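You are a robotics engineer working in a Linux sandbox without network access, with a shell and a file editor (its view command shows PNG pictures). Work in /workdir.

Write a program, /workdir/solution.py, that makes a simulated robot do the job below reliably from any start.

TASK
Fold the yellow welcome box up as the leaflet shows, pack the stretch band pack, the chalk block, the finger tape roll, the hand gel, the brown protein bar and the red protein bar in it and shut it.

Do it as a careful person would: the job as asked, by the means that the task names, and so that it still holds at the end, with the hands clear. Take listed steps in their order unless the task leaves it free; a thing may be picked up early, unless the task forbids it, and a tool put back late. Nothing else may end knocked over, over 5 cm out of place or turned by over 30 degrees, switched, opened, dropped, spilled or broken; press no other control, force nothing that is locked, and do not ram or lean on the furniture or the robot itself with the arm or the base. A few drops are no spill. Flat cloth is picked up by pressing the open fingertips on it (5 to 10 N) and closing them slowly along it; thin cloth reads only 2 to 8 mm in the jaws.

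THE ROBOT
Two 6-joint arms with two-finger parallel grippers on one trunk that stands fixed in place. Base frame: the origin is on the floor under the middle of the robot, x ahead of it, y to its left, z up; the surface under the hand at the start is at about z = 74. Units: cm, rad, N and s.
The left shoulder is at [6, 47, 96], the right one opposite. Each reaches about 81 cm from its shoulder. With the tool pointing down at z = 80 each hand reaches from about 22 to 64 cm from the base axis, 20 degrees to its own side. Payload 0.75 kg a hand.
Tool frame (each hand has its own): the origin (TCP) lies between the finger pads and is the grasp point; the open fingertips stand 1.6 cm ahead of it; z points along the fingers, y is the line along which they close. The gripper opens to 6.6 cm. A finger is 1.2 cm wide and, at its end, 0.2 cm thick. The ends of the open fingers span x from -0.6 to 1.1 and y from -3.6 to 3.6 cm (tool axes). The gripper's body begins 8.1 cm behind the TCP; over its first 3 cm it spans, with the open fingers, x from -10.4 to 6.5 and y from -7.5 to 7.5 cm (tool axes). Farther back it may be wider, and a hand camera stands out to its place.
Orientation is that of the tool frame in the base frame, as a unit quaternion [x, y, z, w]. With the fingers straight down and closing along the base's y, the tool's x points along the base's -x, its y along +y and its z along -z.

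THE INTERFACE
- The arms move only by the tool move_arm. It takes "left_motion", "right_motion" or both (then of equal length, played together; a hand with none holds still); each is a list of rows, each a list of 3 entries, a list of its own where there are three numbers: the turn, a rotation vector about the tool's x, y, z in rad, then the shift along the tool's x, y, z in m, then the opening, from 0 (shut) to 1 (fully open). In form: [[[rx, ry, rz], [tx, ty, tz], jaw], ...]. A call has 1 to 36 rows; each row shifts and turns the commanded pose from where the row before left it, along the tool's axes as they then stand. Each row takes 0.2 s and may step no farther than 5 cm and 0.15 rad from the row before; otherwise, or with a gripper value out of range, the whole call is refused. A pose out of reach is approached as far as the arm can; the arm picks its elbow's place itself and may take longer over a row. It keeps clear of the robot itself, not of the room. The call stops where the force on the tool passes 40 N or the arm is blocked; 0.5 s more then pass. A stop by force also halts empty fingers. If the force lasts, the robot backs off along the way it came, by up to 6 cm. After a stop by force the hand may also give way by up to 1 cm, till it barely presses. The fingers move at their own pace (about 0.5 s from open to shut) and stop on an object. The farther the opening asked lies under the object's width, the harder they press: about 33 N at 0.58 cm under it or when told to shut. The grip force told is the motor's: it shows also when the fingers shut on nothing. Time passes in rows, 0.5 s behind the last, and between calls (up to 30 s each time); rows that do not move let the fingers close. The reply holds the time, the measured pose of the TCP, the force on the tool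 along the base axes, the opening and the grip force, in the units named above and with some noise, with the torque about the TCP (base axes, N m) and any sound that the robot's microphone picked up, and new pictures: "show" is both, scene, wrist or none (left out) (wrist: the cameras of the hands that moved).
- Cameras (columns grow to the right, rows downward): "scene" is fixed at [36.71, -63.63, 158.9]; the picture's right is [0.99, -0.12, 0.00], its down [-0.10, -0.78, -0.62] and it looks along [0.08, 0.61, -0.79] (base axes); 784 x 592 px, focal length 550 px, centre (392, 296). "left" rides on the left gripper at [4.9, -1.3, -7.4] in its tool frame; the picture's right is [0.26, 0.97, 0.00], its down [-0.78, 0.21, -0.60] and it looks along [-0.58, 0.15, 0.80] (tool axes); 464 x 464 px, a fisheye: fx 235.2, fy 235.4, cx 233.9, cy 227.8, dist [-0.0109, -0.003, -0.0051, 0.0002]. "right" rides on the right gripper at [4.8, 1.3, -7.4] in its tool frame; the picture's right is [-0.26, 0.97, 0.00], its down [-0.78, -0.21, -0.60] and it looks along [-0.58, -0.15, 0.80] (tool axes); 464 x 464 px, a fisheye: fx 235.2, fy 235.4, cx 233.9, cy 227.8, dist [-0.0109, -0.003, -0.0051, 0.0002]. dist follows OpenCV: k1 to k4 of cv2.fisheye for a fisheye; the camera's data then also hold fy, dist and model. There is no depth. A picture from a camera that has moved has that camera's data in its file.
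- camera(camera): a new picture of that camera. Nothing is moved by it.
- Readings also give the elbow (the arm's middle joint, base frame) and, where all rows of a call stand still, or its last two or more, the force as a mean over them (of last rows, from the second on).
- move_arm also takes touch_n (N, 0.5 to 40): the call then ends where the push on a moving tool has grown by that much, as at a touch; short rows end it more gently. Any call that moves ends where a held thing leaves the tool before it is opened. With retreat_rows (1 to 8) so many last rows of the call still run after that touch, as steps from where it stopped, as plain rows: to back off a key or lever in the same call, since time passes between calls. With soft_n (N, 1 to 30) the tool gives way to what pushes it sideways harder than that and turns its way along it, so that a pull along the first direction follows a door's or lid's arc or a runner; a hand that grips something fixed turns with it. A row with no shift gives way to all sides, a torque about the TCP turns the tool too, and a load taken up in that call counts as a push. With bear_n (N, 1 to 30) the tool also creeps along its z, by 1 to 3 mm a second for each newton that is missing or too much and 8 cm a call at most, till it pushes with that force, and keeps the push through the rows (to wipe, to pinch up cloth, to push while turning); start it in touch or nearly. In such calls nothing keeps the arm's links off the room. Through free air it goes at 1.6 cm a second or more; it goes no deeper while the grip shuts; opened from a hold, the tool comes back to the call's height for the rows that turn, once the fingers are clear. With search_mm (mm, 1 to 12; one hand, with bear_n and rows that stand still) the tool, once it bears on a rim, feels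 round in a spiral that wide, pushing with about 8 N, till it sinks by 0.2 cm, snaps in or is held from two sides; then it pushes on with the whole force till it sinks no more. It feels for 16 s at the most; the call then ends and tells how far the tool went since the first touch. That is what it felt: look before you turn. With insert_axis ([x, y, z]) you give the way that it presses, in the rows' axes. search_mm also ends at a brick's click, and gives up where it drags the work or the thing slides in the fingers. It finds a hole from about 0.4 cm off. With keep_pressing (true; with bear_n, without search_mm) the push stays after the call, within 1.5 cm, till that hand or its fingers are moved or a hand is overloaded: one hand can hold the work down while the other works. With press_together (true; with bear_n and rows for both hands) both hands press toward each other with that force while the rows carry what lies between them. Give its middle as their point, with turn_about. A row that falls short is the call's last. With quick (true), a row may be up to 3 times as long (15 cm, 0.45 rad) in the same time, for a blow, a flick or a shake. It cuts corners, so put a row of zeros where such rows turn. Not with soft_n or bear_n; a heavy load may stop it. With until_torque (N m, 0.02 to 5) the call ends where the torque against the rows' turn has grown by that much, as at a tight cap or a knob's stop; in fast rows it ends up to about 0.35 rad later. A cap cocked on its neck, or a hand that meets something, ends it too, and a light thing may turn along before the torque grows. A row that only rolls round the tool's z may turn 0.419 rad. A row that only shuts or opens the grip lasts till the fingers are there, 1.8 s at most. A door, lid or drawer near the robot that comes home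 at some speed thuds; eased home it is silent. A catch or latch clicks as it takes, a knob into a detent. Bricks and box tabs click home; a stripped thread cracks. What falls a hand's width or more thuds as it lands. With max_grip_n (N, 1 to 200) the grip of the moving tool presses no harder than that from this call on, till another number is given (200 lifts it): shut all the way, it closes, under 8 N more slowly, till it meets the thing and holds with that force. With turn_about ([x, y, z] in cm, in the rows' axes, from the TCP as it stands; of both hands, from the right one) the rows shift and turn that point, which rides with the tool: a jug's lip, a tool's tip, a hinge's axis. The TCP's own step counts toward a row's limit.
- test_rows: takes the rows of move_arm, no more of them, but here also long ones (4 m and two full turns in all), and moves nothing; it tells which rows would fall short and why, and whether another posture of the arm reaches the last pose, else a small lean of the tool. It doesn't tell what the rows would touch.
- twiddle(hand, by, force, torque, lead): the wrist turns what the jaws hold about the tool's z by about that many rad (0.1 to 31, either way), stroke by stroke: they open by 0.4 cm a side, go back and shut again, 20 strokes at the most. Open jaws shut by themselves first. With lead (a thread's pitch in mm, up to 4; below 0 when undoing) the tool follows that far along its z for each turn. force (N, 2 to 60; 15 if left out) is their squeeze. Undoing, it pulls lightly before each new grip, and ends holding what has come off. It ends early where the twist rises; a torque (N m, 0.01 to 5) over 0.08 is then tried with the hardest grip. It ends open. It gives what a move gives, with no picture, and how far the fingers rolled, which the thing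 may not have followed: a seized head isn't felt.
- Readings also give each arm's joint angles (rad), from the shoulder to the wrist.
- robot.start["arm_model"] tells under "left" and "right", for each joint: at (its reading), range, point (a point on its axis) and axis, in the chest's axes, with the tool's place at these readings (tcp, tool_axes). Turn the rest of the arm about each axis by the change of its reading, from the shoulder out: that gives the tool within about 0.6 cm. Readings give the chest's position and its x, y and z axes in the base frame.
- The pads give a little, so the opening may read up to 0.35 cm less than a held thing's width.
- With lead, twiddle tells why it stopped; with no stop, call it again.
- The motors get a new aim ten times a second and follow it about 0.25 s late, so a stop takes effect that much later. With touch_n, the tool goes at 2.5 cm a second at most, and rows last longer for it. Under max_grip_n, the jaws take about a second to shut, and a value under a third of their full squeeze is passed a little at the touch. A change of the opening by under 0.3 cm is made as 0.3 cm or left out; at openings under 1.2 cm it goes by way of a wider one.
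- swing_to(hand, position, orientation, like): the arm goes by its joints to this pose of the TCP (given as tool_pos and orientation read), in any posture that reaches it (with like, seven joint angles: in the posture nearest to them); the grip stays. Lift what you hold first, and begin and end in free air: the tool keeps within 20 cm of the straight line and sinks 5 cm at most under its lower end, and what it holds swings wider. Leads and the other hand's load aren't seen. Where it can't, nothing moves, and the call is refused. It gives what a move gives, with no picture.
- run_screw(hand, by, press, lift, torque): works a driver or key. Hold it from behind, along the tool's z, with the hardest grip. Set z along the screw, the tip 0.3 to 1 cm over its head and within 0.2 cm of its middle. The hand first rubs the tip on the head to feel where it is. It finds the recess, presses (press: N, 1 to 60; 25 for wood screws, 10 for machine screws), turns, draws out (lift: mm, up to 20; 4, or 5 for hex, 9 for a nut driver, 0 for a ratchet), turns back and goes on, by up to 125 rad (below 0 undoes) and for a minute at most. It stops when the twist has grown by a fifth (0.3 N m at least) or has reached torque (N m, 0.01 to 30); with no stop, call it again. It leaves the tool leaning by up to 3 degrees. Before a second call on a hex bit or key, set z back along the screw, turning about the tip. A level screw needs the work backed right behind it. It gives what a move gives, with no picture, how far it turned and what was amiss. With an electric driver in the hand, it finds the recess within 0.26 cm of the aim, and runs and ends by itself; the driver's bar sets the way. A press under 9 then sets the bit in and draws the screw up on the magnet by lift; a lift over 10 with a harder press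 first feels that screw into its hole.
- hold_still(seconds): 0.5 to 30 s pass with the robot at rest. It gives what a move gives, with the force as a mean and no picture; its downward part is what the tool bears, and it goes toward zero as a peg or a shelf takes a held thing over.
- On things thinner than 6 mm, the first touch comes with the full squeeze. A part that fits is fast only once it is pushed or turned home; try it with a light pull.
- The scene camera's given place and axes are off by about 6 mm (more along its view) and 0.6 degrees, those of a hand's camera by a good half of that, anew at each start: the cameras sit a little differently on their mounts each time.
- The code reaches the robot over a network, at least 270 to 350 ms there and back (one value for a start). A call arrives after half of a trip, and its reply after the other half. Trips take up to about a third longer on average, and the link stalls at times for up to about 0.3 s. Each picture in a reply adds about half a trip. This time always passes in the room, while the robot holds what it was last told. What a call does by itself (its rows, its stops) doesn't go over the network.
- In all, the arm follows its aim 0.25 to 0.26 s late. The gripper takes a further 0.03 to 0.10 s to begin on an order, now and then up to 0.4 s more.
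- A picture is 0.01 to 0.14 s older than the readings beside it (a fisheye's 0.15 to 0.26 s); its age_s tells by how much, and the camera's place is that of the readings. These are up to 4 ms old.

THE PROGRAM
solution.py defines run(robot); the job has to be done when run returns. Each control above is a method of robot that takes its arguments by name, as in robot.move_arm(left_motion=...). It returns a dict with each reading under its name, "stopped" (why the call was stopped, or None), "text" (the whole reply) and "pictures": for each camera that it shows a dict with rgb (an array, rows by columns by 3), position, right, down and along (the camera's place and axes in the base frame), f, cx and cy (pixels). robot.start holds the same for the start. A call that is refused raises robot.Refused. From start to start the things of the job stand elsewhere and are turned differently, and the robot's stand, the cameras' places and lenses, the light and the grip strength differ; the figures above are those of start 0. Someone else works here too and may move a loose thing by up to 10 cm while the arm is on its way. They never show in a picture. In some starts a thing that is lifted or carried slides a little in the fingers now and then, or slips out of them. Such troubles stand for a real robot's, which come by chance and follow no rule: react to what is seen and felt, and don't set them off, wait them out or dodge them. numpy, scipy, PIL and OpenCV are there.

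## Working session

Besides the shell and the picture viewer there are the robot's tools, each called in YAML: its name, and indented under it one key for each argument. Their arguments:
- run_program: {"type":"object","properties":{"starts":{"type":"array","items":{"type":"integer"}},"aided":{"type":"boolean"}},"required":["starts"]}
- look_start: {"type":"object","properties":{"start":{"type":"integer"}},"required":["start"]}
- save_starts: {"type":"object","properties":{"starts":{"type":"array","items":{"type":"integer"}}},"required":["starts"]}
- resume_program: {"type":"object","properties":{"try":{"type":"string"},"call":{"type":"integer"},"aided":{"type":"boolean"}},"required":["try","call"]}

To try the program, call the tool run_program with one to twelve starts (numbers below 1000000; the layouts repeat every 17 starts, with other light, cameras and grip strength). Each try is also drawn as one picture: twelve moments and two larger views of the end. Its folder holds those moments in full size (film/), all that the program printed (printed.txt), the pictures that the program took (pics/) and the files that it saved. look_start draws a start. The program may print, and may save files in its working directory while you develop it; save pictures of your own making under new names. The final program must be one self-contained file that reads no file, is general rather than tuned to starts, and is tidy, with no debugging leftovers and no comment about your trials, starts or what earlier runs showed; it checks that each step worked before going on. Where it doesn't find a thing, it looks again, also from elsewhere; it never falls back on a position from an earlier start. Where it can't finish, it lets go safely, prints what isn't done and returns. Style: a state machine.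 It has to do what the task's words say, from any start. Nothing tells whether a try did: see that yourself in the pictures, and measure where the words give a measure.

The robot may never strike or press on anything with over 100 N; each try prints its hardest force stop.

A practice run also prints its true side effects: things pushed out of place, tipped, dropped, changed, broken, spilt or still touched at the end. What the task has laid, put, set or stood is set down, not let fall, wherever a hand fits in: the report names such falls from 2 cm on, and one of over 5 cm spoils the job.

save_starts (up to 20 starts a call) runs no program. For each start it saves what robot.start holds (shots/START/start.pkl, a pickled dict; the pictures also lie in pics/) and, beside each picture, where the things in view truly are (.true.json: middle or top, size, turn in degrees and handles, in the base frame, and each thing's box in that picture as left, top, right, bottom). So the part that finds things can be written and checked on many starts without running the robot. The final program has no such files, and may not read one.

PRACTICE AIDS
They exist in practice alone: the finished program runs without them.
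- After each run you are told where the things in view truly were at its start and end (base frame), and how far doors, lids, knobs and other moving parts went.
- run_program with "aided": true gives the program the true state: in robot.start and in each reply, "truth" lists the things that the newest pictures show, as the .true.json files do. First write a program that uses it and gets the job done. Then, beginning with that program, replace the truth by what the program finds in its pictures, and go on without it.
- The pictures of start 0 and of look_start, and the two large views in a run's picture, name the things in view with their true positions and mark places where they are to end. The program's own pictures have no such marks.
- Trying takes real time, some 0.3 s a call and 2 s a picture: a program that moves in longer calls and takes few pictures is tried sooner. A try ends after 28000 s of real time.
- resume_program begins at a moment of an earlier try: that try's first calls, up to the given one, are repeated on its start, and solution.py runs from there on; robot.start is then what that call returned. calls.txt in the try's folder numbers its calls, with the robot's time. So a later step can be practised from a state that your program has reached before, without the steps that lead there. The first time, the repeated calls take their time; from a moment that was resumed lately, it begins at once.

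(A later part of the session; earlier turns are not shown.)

```bash
cd /workdir && cat mk.sh && wc -l dev/*.py && cat dev/motion.py
```

```text
#!/bin/bash
cd /workdir/dev; cat "$@" > ../solution.py; python3 -m py_compile ../solution.py; date
   73 dev/base0.py
  111 dev/box.py
   65 dev/dbg.py
   27 dev/e1.py
   11 dev/e2.py
   24 dev/e3.py
    7 dev/e4.py
   11 dev/e5.py
   17 dev/e6.py
   12 dev/e7.py
   16 dev/e8.py
   24 dev/e9.py
  273 dev/hands.py
  207 dev/hands_old1.py
   24 dev/kin0.py
  257 dev/motion.py
   72 dev/p1.py
  138 dev/plan.py
   70 dev/prim0.py
  185 dev/sight.py
 1624 total
from collections import namedtuple
from itertools import product

import numpy as np
import cv2
from scipy.optimize import least_squares
from scipy.spatial.transform import Rotation

UP = np.array([0.0, 0.0, 1.0])
TABLE = 74.0
FULL_OPENING = 6.6


def unit(v):
    v = np.asarray(v, float)
    return v / max(np.linalg.norm(v), 1e-12)


def level(v):
    return unit([v[0], v[1], 0.0])


def rot(v):
    return cv2.Rodrigues(np.asarray(v, float))[0]


def rotvec(R):
    return Rotation.from_matrix(R).as_rotvec()


def spin(axis, degrees):
    return rot(unit(axis) * np.radians(degrees))


def leaning(toward, degrees):
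    """Direction that points down, leant by so many degrees toward a level direction."""
    a = np.radians(degrees)
    return level(toward) * np.sin(a) - UP * np.cos(a)


def tool_axes(z, x=None, y=None):
    """Tool orientation with the fingers along z and its x (or y) axis as near as may be to the one given."""
    z = unit(z)
    if x is None:
        x = np.cross(y, z)
    x = unit(x - z * np.dot(x, z))
    return np.stack([x, np.cross(z, x), z], 1)


Pose = namedtuple('Pose', 'R p jaw load', defaults=(None, None, None, np.zeros(6)))


def lowest_corner(R, y=0.0):
    """The lowest point of a fingertip's end, in the tool's axes."""
    return np.array([0.42 - 0.52 * np.clip(R[2, 0] / 0.1, -1, 1), y, 1.6])


def touching(R, point, jaw=0.0, finger=0, force=(0, 0, 0)):
    """The pose in which a fingertip (-1, 1, or 0 for both) lies at a point and pushes with a force."""
    reach = R @ lowest_corner(R, finger * jaw / 2)
    return Pose(R, point - reach, jaw, np.r_[force, np.cross(reach, force)])


def raised(pose, height):
    return Pose(pose.R, pose.p + UP * height, pose.jaw)


class Kinematics:
    JOINTS = [0, 1, 3, 4, 5, 6]
    WEIGHT = np.array([1, 1, 1, 20, 20, 20.0])

    def __init__(self, model, chest):
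        j = self.JOINTS
        self.q0 = np.array(model['at'])[j]
        self.limits = np.array(model['range'])[j]
        self.points = np.array(model['point'])[j] + chest
        self.axes = np.array([unit(a) for a in np.array(model['axis'])[j]])
        self.p0 = np.array(model['tcp']) + chest
        self.R0 = Rotation.from_matrix(np.array(model['tool_axes']).T).as_matrix()
        self.shoulder = self.points[1]

    def chain(self, q):
        R, t, axes, points = np.eye(3), np.zeros(3), [], []
        for a, c, dq in zip(self.axes, self.points, q - self.q0):
            axes.append(R @ a)
            points.append(R @ c + t)
            r = rot(a * dq)
            t = R @ (c - r @ c) + t
            R = R @ r
        return R @ self.R0, R @ self.p0 + t, np.array(axes), np.array(points)

    def forward(self, q):
        return self.chain(q)[:2]

    def jacobian(self, q):
        _, p, axes, points = self.chain(q)
        return np.vstack([np.cross(axes, p - points).T, axes.T])

    def inverse(self, R, p, q):
        """Joint angles near q for a tool pose, and how far they miss it."""
        q = np.array(q, float)
        for _ in range(40):
            R1, p1, axes, points = self.chain(q)
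            e = np.r_[p - p1, cv2.Rodrigues(R @ R1.T)[0].ravel()] * self.WEIGHT
            if np.linalg.norm(e) < 2e-3:
                break
            J = np.vstack([np.cross(axes, p1 - points).T, axes.T]) * self.WEIGHT[:, None]
            d = np.linalg.solve(J.T @ J + 0.1 * np.eye(6), J.T @ e)
            q = np.clip(q + d * min(1.0, 0.4 / np.abs(d).max()), self.limits[:, 0], self.limits[:, 1])
        return q, float(np.linalg.norm(e))


class Arm:
    """One arm. Rows are planned in joint space, so that sag and friction lag can be made up for."""
    FRICTION = np.array([5.4, 12.5, 6.8, 2.5, 1.5, 4.0]) / 1000
    SAG = np.array([0.0, 22.0, 9.0, 0.0, 0.0, 0.0]) / 1000
    STIFFNESS = np.array([70, 285, 165, 40, 60, 15.0]) * 100

    def __init__(self, name, reading):
        self.name = name
        self.kin = Kinematics(reading['arm_model'][name], np.array(reading['chest position']))
        self.offset = np.zeros(6)
        self.camera_shift, self.camera_turn = np.zeros(3), np.eye(3)
        self.read(reading)
        self.jaw = self.opening
        self.load = np.zeros(6)
        self.sense = np.zeros(6)
        self.bias = np.zeros(6)
        self.q = self.q_now
        self.aim = self.command = (self.R, self.p)
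        self.lost = True

    def read(self, reading):
        n = self.name
        self.told = Rotation.from_quat(reading[n + '_orientation']).as_matrix(), np.array(reading[n + '_tool_pos'], float)
        self.opening = reading[n + '_opening']
        self.force = np.array(reading.get(n + '_mean force', reading[n + '_wrist_force']), float)
        joints = np.array(reading[n + '_joint angles'])[Kinematics.JOINTS]
        self.q_now = self.kin.inverse(*self.told, joints)[0] + self.offset
        self.R, self.p = self.kin.forward(self.q_now)

    def view(self, picture):
        """A picture of this arm's camera, put where the camera truly is."""
        view = View(picture)
        R, p = self.told
        view.eye = self.p + self.R @ ((view.eye - p) @ R + self.camera_shift)
        view.R = self.R @ self.camera_turn @ R.T @ view.R
        return view

    def lead(self, q, p):
        """What has to be added to joint angles q for the arm to come to rest at them, bearing its load."""
        weight = np.ones(6)
        weight[1] = np.linalg.norm((p - self.kin.shoulder)[:2]) / 55
        give = self.kin.jacobian(q).T @ self.load / self.STIFFNESS
        return weight * (self.FRICTION * self.sense - self.SAG) + give + self.bias - self.offset

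    def rebase(self):
        """Take the pose that is read as the one aimed at, with the command left as it is."""
        q_command = self.kin.inverse(*self.command, self.q_now)[0]
        self.bias += q_command - self.q_now - self.lead(self.q_now, self.p)
        self.q, self.aim = self.q_now, (self.R, self.p)

    def rows(self, way, step, turn):
        """Rows that lead through poses; what a pose leaves open stays as it is."""
        out = []
        for R1, p1, jaw1, load1 in way:
            (R0, p0), jaw0, load0 = self.aim, self.jaw, self.load
            R1 = R0 if R1 is None else R1
            p1 = p0 if p1 is None else np.asarray(p1, float)
            jaw1 = jaw0 if jaw1 is None else jaw1
            w = rotvec(R0.T @ R1)
            n = 1 + int(max(np.linalg.norm(p1 - p0) / step, np.linalg.norm(w) / turn, np.linalg.norm((load1 - load0)[:3]) / 6))
            for t in np.arange(1, n + 1) / n:
                R, p = R0 @ rot(w * t), p0 + (p1 - p0) * t
                q, miss = self.kin.inverse(R, p, self.q)
                self.short = max(self.short, miss)
                self.sense = np.clip(self.sense + (q - self.q) / 0.002, -1, 1)
                self.bias = self.bias * np.exp(-np.linalg.norm(p - self.aim[1]) / 10)
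                self.q, self.aim = q, (R, p)
                self.jaw, self.load = jaw0 + (jaw1 - jaw0) * t, load0 + (load1 - load0) * t
                out += self.rows_to(*self.kin.forward(q + self.lead(q, p)))
        return out

    def rows_to(self, R, p):
        Rc, pc = self.command
        w = rotvec(Rc.T @ R)
        n = int(max(np.linalg.norm(p - pc) / 4.9, np.linalg.norm(w) / 0.145)) + 1
        out = []
        for k in range(n):
            shift = (Rc @ rot(w * k / n)).T @ (p - pc) / n / 100
            out.append([(w / n).tolist(), shift.tolist(), float(np.clip(self.jaw / FULL_OPENING, 0, 1))])
        self.command = (R, p)
        return out


class Rig:
    """Both arms behind one robot interface."""

    def __init__(self, robot):
        self.robot = robot
        self.reply = robot.start
        self.left, self.right = Arm('left', robot.start), Arm('right', robot.start)
        self.arms = (self.left, self.right)

    def take(self, reply):
        self.reply = reply
        for arm in self.arms:
            arm.read(reply)
        return reply

    def swing(self, arm, R, p, q=None):
        """Go to a pose by the joints; after this the commanded pose is known exactly."""
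        q = arm.kin.inverse(R, p, arm.q_now if q is None else q)[0] - arm.offset
        R, p = arm.kin.forward(q)
        self.take(self.robot.swing_to(hand=arm.name, position=[float(c) for c in p],
                                      orientation=Rotation.from_matrix(R).as_quat().tolist(),
                                      like=np.insert(q, 2, 0.0).tolist()))
        arm.command, arm.lost = (R, p), False
        arm.sense = np.sign(q + arm.offset - arm.q)
        arm.rebase()

    def move(self, ways, step=3.5, turn=0.12, rest=0, show=None, **options):
        """Run {arm: waypoints} together. Returns False if the robot stopped the motion."""
        plans = {}
        for arm, way in ways.items():
            arm.short = 0.0
            plans[arm] = arm.rows(way, step, turn)
        length = max(len(rows) for rows in plans.values()) + rest
        for arm, rows in plans.items():
            rows += [[[0, 0, 0], [0, 0, 0], rows[-1][2]]] * (length - len(rows))
        for first in range(0, length, 36):
            call = {arm.name + '_motion': rows[first:first + 36] for arm, rows in plans.items()}
            if show and first + 36 >= length:
                call['show'] = show
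            reply = self.take(self.robot.move_arm(**call, **options))
            if reply['stopped'] or 'out of reach' in reply['text']:
                for arm in plans:
                    arm.command, arm.lost, arm.load = arm.told, True, np.zeros(6)
                    arm.rebase()
                return False
        return True

    def go(self, arm, *way, **options):
        return self.move({arm: way}, **options)

    def settle(self, arm, tolerance=0.12, tries=2):
        """Work off what is left of the position error, in free air."""
        R, p = arm.aim
        for _ in range(tries):
            if np.linalg.norm(arm.p - p) < tolerance:
                break
            arm.rebase()
            self.go(arm, Pose(R, p))

    def picture(self, arm):
        self.go(arm, Pose(load=arm.load), show='wrist')
        return self.reply['pictures'][arm.name]
```

```bash
cd /workdir && cat dev/box.py dev/plan.py
```

```text
CARD = 0.3
U, V = np.array([1.0, 0.0, 0.0]), np.array([0.0, 1.0, 0.0])


class Panel:
    """A convex piece of the blank, in the flat blank's axes; its hinge runs through pivot, and it lies toward out."""

    def __init__(self, parent, pivot, out, outline):
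        self.parent = parent
        self.pivot = np.array([*pivot, CARD / 2])
        self.out = np.array([*out, 0.0])
        self.axis = np.cross(self.out, UP)
        outline = np.array(outline, float)
        self.outline = outline if cv2.contourArea(outline.astype(np.float32), True) > 0 else outline[::-1]
        along = np.roll(self.outline, -1, 0) - self.outline
        self.normals = along[:, ::-1] * [1, -1] / np.linalg.norm(along, axis=1)[:, None]
        self.offsets = (self.normals * self.outline).sum(1)
        self.width = ((self.outline - pivot) @ np.array(out)).max()

    def covers(self, uv):
        return (uv @ self.normals.T <= self.offsets).all(-1)


def lay_out_blank():
    def strip(half, v0, v1, taper=0.0):
        return [(-half, v0), (half, v0), (half - taper, v1), (taper - half, v1)]

    panels = {'base': Panel(None, (0, 0), (0, 1), strip(10.65, -8.65, 8.65)),
              'front': Panel('base', (0, 8.65), (0, 1), strip(10.8, 8.65, 14.15)),
              'rim': Panel('front', (0, 14.15), (0, 1), strip(10.3, 14.15, 14.81)),
              'inner': Panel('rim', (0, 14.81), (0, 1), strip(10.3, 14.81, 20.15)),
              'back': Panel('base', (0, -8.65), (0, -1), strip(10.8, -8.65, -14.16)),
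              'lid': Panel('back', (0, -14.16), (0, -1), strip(10.21, -14.16, -30.48)),
              'tuck': Panel('lid', (0, -30.48), (0, -1), strip(9.7, -30.48, -35.1, 1.0))}
    for side, s in (('near', -1), ('far', 1)):
        flip = np.array([s, 1])
        panels[side + ' side'] = Panel('base', (s * 10.65, 0), (s, 0),
                                       np.array([(10.65, -8.31), (16.15, -8.31), (16.15, 8.31), (10.65, 8.31)]) * flip)
        panels[side + ' wing'] = Panel('lid', (s * 10.21, -22.3), (s, 0), np.array(
            [(10.21, -14.7), (12.05, -15.4), (13.1, -16.6), (14.05, -18.15), (14.88, -20.2), (14.88, -27.9), (10.21, -29.9)]) * flip)
        panels[side + ' tab'] = Panel('inner', (s * 6.0, 20.15), (0, 1),
                                      np.array([(4.2, 20.15), (7.7, 20.15), (7.5, 20.45), (4.4, 20.45)]) * flip)
        for end, t in (('front', 1), ('back', -1)):
            panels[f'{side} {end} ear'] = Panel(side + ' side', (s * 13.4, t * 8.31), (0, t), np.array(
                [(11.0, 8.31), (16.0, 8.31), (16.0, 12.1), (15.12, 14.3), (11.0, 14.3)]) * [s, t])
    return panels


PANELS = lay_out_blank()


def sample_edges(spacing=0.5):
    """Points along every panel's outline: {name: (points, outward normals, whether the edge is a crease)}."""
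    samples = {}
    for name, panel in PANELS.items():
        points, normals = [], []
        for a, b, normal in zip(panel.outline, np.roll(panel.outline, -1, 0), panel.normals):
            n = int(np.linalg.norm(b - a) / spacing)
            points += [a + (b - a) * (k + 0.5) / n for k in range(n)]
            normals += [normal] * n
        points, normals = np.array(points), np.array(normals)
        joined = [other for key, other in PANELS.items() if key == panel.parent or other.parent == name]
        crease = np.any([other.covers(points + normals * 0.02) for other in joined], 0)
        samples[name] = (np.c_[points, np.full(len(points), CARD / 2)], np.c_[normals, np.zeros(len(points))], crease)
    return samples


EDGES = sample_edges()


class Box:
    """The box's pose (origin under the middle of its floor, v toward its front) and its folds in degrees."""

    def __init__(self, R, p, folds=None):
        self.R, self.p = np.array(R, float), np.array(p, float)
        self.folds = {name: 0.0 for name in PANELS} if folds is None else dict(folds)

    def __call__(self, u, v=None, z=0.0):
        return self.p + self.R @ (u if v is None else np.array([u, v, z], float))

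    def copy(self, **folds):
        return Box(self.R, self.p, {**self.folds, **folds})

    @property
    def yaw(self):
        return np.degrees(np.arctan2(self.R[1, 0], self.R[0, 0]))

    def frames(self):
        """For each panel the turn and shift that take it from the flat blank to where it is."""
        frames = {}
        for name, panel in PANELS.items():
            R, t = frames.get(panel.parent, (self.R, self.p))
            r = spin(panel.axis, self.folds[name])
            frames[name] = (R @ r, R @ (panel.pivot - r @ panel.pivot) + t)
        return frames

    def top(self):
        return max((PANELS[name].outline @ R[2, :2]).max() + t[2] for name, (R, t) in self.frames().items())

    def depth(self, eye, rays, frames, skip=None):
        """How far along each ray the first panel lies."""
        nearest = np.full(len(rays), np.inf)
        for name, (R, t) in frames.items():
            if name != skip:
                start, way = (eye - t) @ R, rays @ R
                far = (CARD / 2 - start[2]) / np.where(np.abs(way[:, 2]) < 1e-6, 1e-6, way[:, 2])
                hit = (far > 0) & PANELS[name].covers(start[:2] + way[:, :2] * far[:, None])
                nearest = np.where(hit, np.minimum(nearest, far), nearest)
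        return nearest


ARM_REACH = 60.2
WRIST = 20.0
STAND = (19.5, 79.0, 83.8)
FINGER_BALLS = np.array([[0.3, 0.4, 0.0, 0.7], [0.2, 0.9, -1.6, 1.2], [0, 1.5, -3.7, 1.8], [0, 2.0, -6.0, 2.3],
                         [0.2, 1.8, -8.5, 2.6]])
BODY_BALLS = np.array([[0.2, -2.5, -9.7, 3.0], [0.2, 2.5, -9.7, 3.0], [4.7, 0, -9.0, 2.4], [-5.5, 0, -10.8, 2.8],
                       [-8.2, 0, -10.8, 2.8], [0, 0, -13.5, 3.8], [0, 0, -17, 3.2], [0, 0, -WRIST, 3.5]])
TIP_BALLS = 4


def balls(arm, poses):
    """Balls (x, y, z, radius) that wrap the hand and forearm in each pose; those at the fingertips come first."""
    out = []
    for R, p, jaw, _ in poses:
        finger = FINGER_BALLS + [0, jaw / 2, 0, 0]
        hand = np.vstack([np.stack([finger, finger * [1, -1, 1, 1]], 1).reshape(-1, 4), BODY_BALLS])
        hand[:, :3] = hand[:, :3] @ R.T + p
        span = hand[-1, :3] - arm.kin.shoulder
        rise = np.sqrt(max(ARM_REACH ** 2 - span @ span, 0)) / 2
        toward_elbow = unit(UP * rise - span / 2)
        out.append(np.vstack([hand] + [np.r_[hand[-1, :3] + toward_elbow * d, 3.2] for d in (6, 12, 18)]))
    return np.array(out)


def gap_between(a, b):
    a, b = a.reshape(-1, 4), b.reshape(-1, 4)
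    return (np.linalg.norm(a[:, None, :3] - b[:, :3], axis=-1) - a[:, None, 3] - b[:, 3]).min()


def gap_to_box(body, box, skip=()):
    body, gap = body.reshape(-1, 4), np.inf
    for name, (R, t) in box.frames().items():
        panel = PANELS[name]
        if name not in skip and (panel.outline @ R[2, :2] + t[2]).max() > TABLE + 0.8:
            own = (body[:, :3] - t) @ R
            beside = (own[:, :2] @ panel.normals.T - panel.offsets).max(1).clip(0)
            gap = min(gap, (np.hypot(beside, own[:, 2] - CARD / 2) - body[:, 3]).min() - CARD / 2)
    return gap


def margins(arm, poses, box, skip=(), others=None):
    """What is to spare, in cm, in reach and toward the table, the robot's stand, the box and the other arm."""
    body = balls(arm, poses)
    upper = body[:, TIP_BALLS:].reshape(-1, 4)
    wrists = np.array([p - R[:, 2] * WRIST for R, p, _, _ in poses])
    off_stand = np.hypot((upper[:, 0] - STAND[0]).clip(0), (upper[:, 2] - STAND[2]).clip(0))
    return np.array([(ARM_REACH - np.linalg.norm(wrists - arm.kin.shoulder, axis=1).max() - 1.0) * 0.7,
                     (upper[:, 2] - upper[:, 3]).min() - TABLE,
                     (off_stand - upper[:, 3]).min(),
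                     FAR_LIMIT - (upper[:, 0] + upper[:, 3] - 0.3 * (upper[:, 2] - TABLE)).max(),
                     gap_to_box(body, box, skip),
                     np.inf if others is None else gap_between(body, others) - 1.5])


FAR_LIMIT = 66.0


def followable(arm, poses):
    q = np.r_[arm.q[:5], 0.0]
    for R, p, _, _ in poses:
        q, miss = arm.kin.inverse(R, p, q)
        if miss > 0.02 or q[1] > 1.14 or abs(q[4]) < 0.12 or abs(q[5]) > 2.98:
            return False
    return True


def choose(arm, options, poses_of, box, skip=(), others=None, dislike=lambda *option: 0.0, enough=1.5):
    """The option whose poses leave the most to spare, and how much that is; None if the arm can follow none."""
    rated = []
    for option in options:
        spare = margins(arm, poses_of(*option), box, skip, others)
        rated.append((min(spare.min(), enough) + 0.1 * np.minimum(spare, 4).mean() - dislike(*option), spare.min(), option))
    for _, spare, option in sorted(rated, key=lambda entry: -entry[0])[:25]:
        if spare > -0.5 and followable(arm, poses_of(*option)):
            return option, spare
    return None, -np.inf


class Hinge:
    """A panel's hinge as it lies in the room: out points along the unfolded panel, up the way it folds."""

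    def __init__(self, box, name):
        panel = PANELS[name]
        R, t = box.frames()[panel.parent]
        self.middle, self.axis, self.out, self.up = R @ panel.pivot + t, R @ panel.axis, R @ panel.out, R @ UP
        self.width = panel.width
        self.length = np.ptp(panel.outline @ panel.axis[:2])

    def radial(self, degrees):
        return spin(self.axis, degrees) @ self.out

    def point(self, along, radius, degrees, behind=0.0):
        """A point beside the panel's back when it is folded by so many degrees."""
        return self.middle + self.axis * along + self.radial(degrees) * radius - self.radial(degrees + 90) * behind

    def tool(self, arm, tilt, lean):
        """Jaws across a level hinge, leant along it away from the shoulder and tilted about it; and the outer finger."""
        away = self.axis * np.sign(self.axis @ (self.middle - arm.kin.shoulder))
        R = spin(self.axis, tilt) @ tool_axes(leaning(away, lean), x=-away)
        return R, np.sign(R[:, 1] @ self.out)

    def torque(self, degrees, rest):
        """About what the crease resists with, in N cm."""
        return CREASE_TORQUE * self.length * np.clip((degrees - rest) / (18 + 0.6 * max(rest, 0)), 0, 1)


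CREASE_TORQUE = 1.1


def rest_after(peak):
    return 0.63 * (peak - 10)


def peak_for(rest):
    return rest / 0.63 + 10


DWELL = 10.0


FINGER_TIP = np.array([[-0.1, 0.0, 1.6], [0.95, 0.0, 1.6], [0.95, 0.2, 1.6], [-0.1, 0.2, 1.6]])
FINGER_TAPER = np.array([[-0.3, 0.0, -1], [0.14, 0.0, -1], [0.14, 0.5, -1], [-0.3, 0.5, -1]])


def tip_against(R, finger, point, push, edgeward, depth):
    """Where a fingertip's middle lies when the finger, so deep inside a panel's free edge, pushes on it at a point."""
    mirror = np.array([1, finger, 1])
    corners = ((FINGER_TIP - FINGER_TIP.mean(0)) * mirror) @ R.T
    taper = (FINGER_TAPER * mirror) @ R.T
    hull = np.vstack([corners, corners + taper * (depth / (taper @ edgeward).clip(0.6))[:, None]])
    return point - push * (hull @ push).max()


def with_tip_at(R, jaw, finger, tip, force=(0, 0, 0)):
    reach = R @ ((FINGER_TIP.mean(0) + [0, jaw / 2, 0]) * [1, finger, 1])
    return Pose(R, tip - reach, float(jaw), np.r_[force, np.cross(reach, force)])
```

```bash
cd /workdir && cat dev/hands.py
```

```text
class Setback(Exception):
    """A step did not go as planned and may be tried again."""


class Hands:
    """What the two hands can do to the card."""

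    def __init__(self, robot):
        self.rig = Rig(robot)
        self.left, self.right = self.rig.arms
        self.box = None
        self.holder = None

    def other(self, arm):
        return self.right if arm is self.left else self.left

    def move(self, ways, **options):
        if not self.rig.move(ways, **options):
            raise Setback('an arm was stopped')

    def go(self, arm, *way, **options):
        self.move({arm: way}, **options)

    def tip_height(self, pose):
        return min((pose.p + pose.R @ lowest_corner(pose.R, y))[2] for y in (-3.3, 3.3))

    def above(self, pose):
        return raised(pose, max(0.0, max(TABLE + 9.5, self.box.top() + 2.5) - self.tip_height(pose)))

    def lift(self, arm):
        if arm is self.holder:
            self.holder = None
        self.rig.go(arm, Pose(), self.above(Pose(*arm.aim, arm.jaw)))
        if arm.lost:
            self.rig.swing(arm, arm.R, arm.p + UP * 1.5)

    def travel(self, arm, pose):
        start = self.above(Pose(*arm.aim, arm.jaw))
        if arm.lost or arm is self.holder:
            self.lift(arm)
            start = Pose()
        goal = self.above(pose)
        q = arm.kin.inverse(goal.R, goal.p, np.r_[arm.q[:5], 0.0])[0]
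        halfway = Pose(arm.kin.forward((arm.q + q) / 2)[0], (self.above(Pose(*arm.aim)).p + goal.p) / 2)
        self.go(arm, start, halfway, goal, pose, turn=0.14)

    def park(self, arm):
        p = np.array([33, np.sign(arm.kin.shoulder[1]) * 30, TABLE + 20])
        if np.linalg.norm(arm.aim[1] - p) > 1:
            self.travel(arm, Pose(tool_axes(-UP, x=-level(p - arm.kin.shoulder)), p, FULL_OPENING))

    def calibrate(self):
        sightings = []
        for arm in self.rig.arms:
            self.park(self.other(arm))
            side, shots = np.sign(arm.kin.shoulder[1]), []
            for (u, v, z), lean, bank, roll in (((0, 5, 15), 10, 0, 0), ((-8, 2, 11), 0, 15, 60),
                                                ((6, 8, 12), 30, -15, -50), ((8, -6, 11), 35, 10, 30)):
                p = self.box(u, v * side - 6, z)
                away = level(p - arm.kin.shoulder)
                R = spin(away, bank * side) @ tool_axes(leaning(away, lean), x=-away) @ spin(UP, roll * side)
                self.travel(arm, Pose(R, p, FULL_OPENING))
                picture = self.rig.picture(arm)
                shots.append((View(picture), arm.told[0], arm.q_now, find_mount(picture, arm)))
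            arm.camera_shift = np.median([mount for *_, mount in shots if mount is not None], 0)
            for view, R, q, _ in shots:
                view.eye = view.eye + R @ arm.camera_shift
                seen, agreement, covariance = fit_outline(view, self.box, spread=LOOSE)
                if agreement > 0.7:
                    sightings.append((arm, q, seen, covariance))
        self.box = calibrate(self.rig.arms, sightings, self.box)
        self.rig.take(self.rig.reply)
        for arm in self.rig.arms:
            arm.rebase()

    def look(self, arm, free=()):
        view = arm.view(self.rig.picture(arm))
        seen, agreement, covariance = fit_outline(view, self.box, free)
        self.box = flat_box(*seen.p[:2], seen.yaw, seen.folds)
        return agreement, covariance

    def survey(self, arm, u, v, free=()):
        """Look down at a place of the box."""
        def poses(lean):
            away = level(self.box(u, v) - arm.kin.shoulder)
            return [Pose(tool_axes(leaning(away, lean), x=-away), self.box(u, v, 13) + away * 4, FULL_OPENING)]
        option, _ = choose(arm, product(range(10, 50, 5)), poses, self.box, dislike=lambda lean: lean / 100)
        self.travel(arm, poses(*(option or (45,)))[0])
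        return self.look(arm, free)

    def pressing(self, arm, point, lean, roll, force=0.0):
        away = level(point - arm.kin.shoulder)
        return touching(tool_axes(leaning(away, lean), x=-away) @ spin(UP, roll), point, force=-UP * force)

    def drag(self, goal, spots):
        """Slide the card to a goal with a fingertip of each hand on it, at spots {arm: (u, v)}."""
        start = self.box
        turn = (goal.yaw - start.yaw + 180) % 360 - 180
        stages = [flat_box(*(start.p + (goal.p - start.p) * t)[:2], start.yaw + turn * t, start.folds)
                  for t in np.linspace(0, 1, 9)]
        ways = {}
        for arm, spot in spots.items():
            def poses(lean, roll, stages=stages[::8]):
                return [self.pressing(arm, stage(*spot, CARD), lean, roll) for stage in stages]
            option, _ = choose(arm, product(range(10, 50, 5), (-30, 0, 30)), lambda *o: poses(*o)[:1], start,
                               dislike=lambda lean, roll: lean / 200 - min(0, margins(arm, poses(lean, roll)[1:], goal).min() - 1))
            if option is None:
                raise Setback('the card is out of reach')
            first = poses(*option)[0]
            pull = unit(goal(*spot) - start(*spot)) * 2.2
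            ways[arm] = [first] + [touching(first.R, stage(*spot, CARD - 0.1), force=pull * (k > 0) - UP * 5)
                                   for k, stage in enumerate(stages)]
            self.travel(arm, raised(first, 1.0))
        done = self.rig.move({arm: way[:2] for arm, way in ways.items()}, step=0.6)
        done = done and self.rig.move({arm: way[2:] for arm, way in ways.items()}, step=2.0)
        self.rig.move({arm: [raised(Pose(arm.aim[0], arm.p, 0.0), 1.0), self.above(Pose(arm.aim[0], arm.p, 0.0))] for arm in ways})
        self.box = goal.copy(**start.folds) if done else start

    def hold(self, arm, spots, work):
        """Press the card down at the best of some spots (u, v), clear of the poses in which the other arm will work."""
        others = balls(self.other(arm), work + [self.above(pose) for pose in work])
        if self.holder is arm and gap_between(balls(arm, [Pose(*arm.aim, arm.jaw)]), others) > 1.5 \
                and min(np.linalg.norm((self.box(*spot) - arm.p)[:2]) for spot in spots) < 2.5:
            return

        def poses(spot, lean, roll):
            return [self.pressing(arm, self.box(*spot, CARD), lean, roll)]
        option, spare = choose(arm, product(spots, range(10, 50, 6), (-50, -25, 0, 25, 50)), poses, self.box, (), others,
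                               lambda spot, lean, roll: 0.15 * spots.index(spot) + lean / 200 + abs(roll) / 500)
        note('hold', arm.name, option, spare)
        if option is None:
            raise Setback('there is no room to hold the card')
        spot, lean, roll = option
        self.travel(arm, raised(poses(*option)[0], 0.8))
        self.go(arm, poses(*option)[0], self.pressing(arm, self.box(*spot, CARD - 0.1), lean, roll, 22.0), step=0.5)
        self.holder = arm

    def prepare(self, arm, name, options, poses, dislike, spots, skip):
        """Choose how to work on a panel, bring the hand above the start and let the other hand hold the card."""
        option, spare = choose(arm, options, lambda *o: poses(*o, count=5), self.box, skip, dislike=dislike)
        note(name, arm.name, option, spare)
        if option is None:
            raise Setback(f'the {name} is out of reach')
        way = poses(*option, count=6)
        self.travel(arm, self.above(way[0]))
        self.hold(self.other(arm), spots, way)
        return option

    def trace(self, arm, way, msg, n=4, **options):
        for k in range(0, len(way), n):
            self.go(arm, *way[k:k + n], show='both' if VERBOSE else None, **options)
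            if VERBOSE:
                say(arm, msg); angles(self.rig)

    def start_flap(self, arm, name, along, tilt, lean, width):
        """Raise a flat flap by friction, with a fingertip pushed hard against its edge, till the crease takes a set."""
        hinge = Hinge(self.box, name)
        R, outer = hinge.tool(arm, -tilt, lean)
        thrust = 3.3 * hinge.torque(90, 0) / width

        def pose(angle, push, outside=0.0, down=0.0):
            force = hinge.radial(angle + 90) * hinge.torque(angle, 0) / width * (push > 0) - hinge.radial(angle) * push - UP * down
            return touching(R, hinge.point(along, width + outside, angle, 0.07), FULL_OPENING, outer, force)
        holding = Pose(load=self.holder.load)
        bracing = Pose(load=holding.load + np.r_[hinge.out * thrust * 0.55, 0, 0, 0])
        self.go(arm, raised(pose(0, 0, 1.1), 0.7))
        self.go(arm, pose(0, 0, 1.1, 3), pose(0, 3, 0, 3), step=0.7)
        self.move({arm: [pose(0, thrust, 0, 1)] + [pose(angle, thrust) for angle in (4, 9, 15, 22, 29, 36)], self.holder: [bracing]},
                  step=0.7, show='wrist')
        say(arm, 'started'); angles(self.rig)
        self.move({arm: [pose(22, thrust / 2), pose(12, 0, 1.2)], self.holder: [holding]}, step=0.8)
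        self.box.folds[name] = rest_after(28)

    def sweep_poses(self, arm, name, peak, along, tilt, lean, width, count):
        """Poses in which the outer finger's pad gets under a flap's raised edge and takes it over to a peak angle."""
        hinge, rest = Hinge(self.box, name), self.box.folds[name]
        R, outer = hinge.tool(arm, -tilt, lean)
        flush = 88 - tilt
        first = min(width * np.sin(np.radians(min(rest, 90))) - 0.1, 1.7)
        poses = []
        for angle in np.linspace(rest, peak, count):
            depth = max(first, np.interp(angle, (30, flush), (0.0, 1.7)))
            tip = hinge.point(along, width, angle, CARD / 2) - hinge.radial(max(angle, flush)) * depth
            push = hinge.radial(angle + 90) * hinge.torque(angle, rest) / (width - depth * (angle > flush))
            poses.append(touching(R, tip, FULL_OPENING, outer, push - hinge.radial(angle) * np.interp(angle, (30, 60), (3, 0))))
        return [Pose(R, poses[0].p + hinge.out * 1.2, FULL_OPENING)] + poses

    def fold_flap(self, arm, name, alongs, spots, peak, width=None, press=0.0, dwell=0.0):
        """Fold a flap about its level hinge to a peak angle, from which it springs back part of the way."""
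        width = width or PANELS[name].width

        def poses(along, tilt, lean, count):
            return self.sweep_poses(arm, name, peak, along, tilt, lean, width, count)
        option = self.prepare(arm, name, product(alongs, (12, 17, 22), range(0, 46, 5)), poses,
                              lambda along, tilt, lean: 0.1 * alongs.index(along) + abs(tilt - 22) / 30 + lean / 100,
                              spots, carried_by(name))
        self.look(arm)
        if self.box.folds[name] < 5:
            self.start_flap(arm, name, *option, width)
        way = poses(*option, count=15)
        self.go(arm, way[0], step=1.5)
        self.trace(arm, way[1:], 'sweep', n=5, step=0.8)
        if press:
            self.go(arm, Pose(load=arm.load * (1 + press / np.linalg.norm(arm.load[:3]))), show='wrist'); angles(self.rig, 'pressed')
        if dwell:
            self.rig.take(self.rig.robot.hold_still(seconds=dwell))
        self.box.folds[name] = max(self.box.folds[name], rest_after(peak))
        back = poses(*option, count=5)[:0:-1]
        self.go(arm, *[raised(pose, 0.3) for pose in back], step=1.5)
        self.lift(arm)

    def ear_poses(self, arm, name, angles, lean, flip):
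        """Poses in which the jaws hold an ear by its top edge as it goes round its upright hinge."""
        side = PANELS[name].parent
        hinge = Hinge(self.box.copy(**{side: 88}), name)
        z = leaning(hinge.middle - arm.kin.shoulder, lean)
        return [with_tip_at(tool_axes(z, y=hinge.radial(angle + 90) * flip), 0.0, 0, hinge.point(0, 3.6, angle) + UP * 1.1)
                for angle in angles]

    def turn_ear(self, arm, name, spots, peak):
        rest = self.box.folds[name]

        def poses(lean, flip, count):
            way = self.ear_poses(arm, name, np.linspace(rest, peak, count), lean, flip)
            return [way[0]._replace(jaw=4.5)] + way
        option = self.prepare(arm, name, product(range(0, 16, 5), (-1, 1)), poses, lambda lean, flip: lean / 12,
                              spots, carried_by(PANELS[name].parent))
        self.look(arm)
        way = poses(*option, count=13)
        self.go(arm, way[0], step=2)
        self.go(arm, way[1], rest=3, max_grip_n=20)
        say(arm, 'gripped')
        self.trace(arm, way[2:], 'ear', n=6, step=1.0)
        self.rig.take(self.rig.robot.hold_still(seconds=DWELL))
        self.box.folds[name] = rest_after(peak)
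        back = self.ear_poses(arm, name, np.linspace(peak, rest_after(peak), 6), *option)
        self.go(arm, *back, back[-1]._replace(jaw=3.0), rest=2, step=1.5, max_grip_n=200)
        self.lift(arm)

    def roll_poses(self, arm, along, lean, count):
        """Poses in which the inner finger stands the front wall up and rolls the inner wall over, the outer one behind the wall."""
        front = Hinge(self.box, 'front')
        rest = self.box.folds['front']
        poses = []
        for total in np.linspace(rest - 12, 268, count):
            box = self.box.copy(front=min(total, 91), rim=np.clip(total - 91, 0, 90), inner=max(total - 181, 0))
            hinge, angle = Hinge(box, 'inner'), box.folds['inner']
            R, outer = front.tool(arm, -np.interp(total, (45, 110), (30, 0)), lean)
            point, push = hinge.point(along, 3.7, angle, CARD / 2), hinge.radial(angle + 90)
            tip = tip_against(R, -outer, point, push, hinge.radial(angle), 1.6 * (total < 130))
            span = (front.middle - tip) @ front.out + np.interp(total, (170, 215, 268), (1.3, 0.2, 0.05))
            force = -front.out * np.interp(total, (rest, 91, 110, 150, 190), (0, 3, 4, 2, 0)) \
                - UP * np.interp(total, (91, 120, 180, 240, 268), (0, 6, 6, 7, 3))
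            poses.append(with_tip_at(R, np.clip(span, 0, FULL_OPENING), -outer, tip, force))
        return poses

    def roll_front(self, arm, spots):
        def poses(along, lean, count):
            return self.roll_poses(arm, along, lean, count)
        option = self.prepare(arm, 'roll', product((0, -2, 2), range(0, 31, 5)), poses, lambda along, lean: abs(along) / 10 + lean / 100,
                              spots, carried_by('front'))
        self.look(arm)
        way = poses(*option, count=25)
        self.go(arm, way[0])
        self.trace(arm, way[1:], 'roll', n=3, step=0.9)
        self.go(arm, Pose(jaw=0.0), rest=4, show='both')
        say(arm, 'squeezed'); angles(self.rig)
        self.go(arm, Pose(jaw=3.0), rest=2, show='both')
        say(arm, 'opened'); angles(self.rig)
        self.box.folds.update({name: 90.0 for name in ('front', 'rim', 'inner', 'near side', 'far side', 'near front ear', 'far front ear')})
        self.lift(arm)
```

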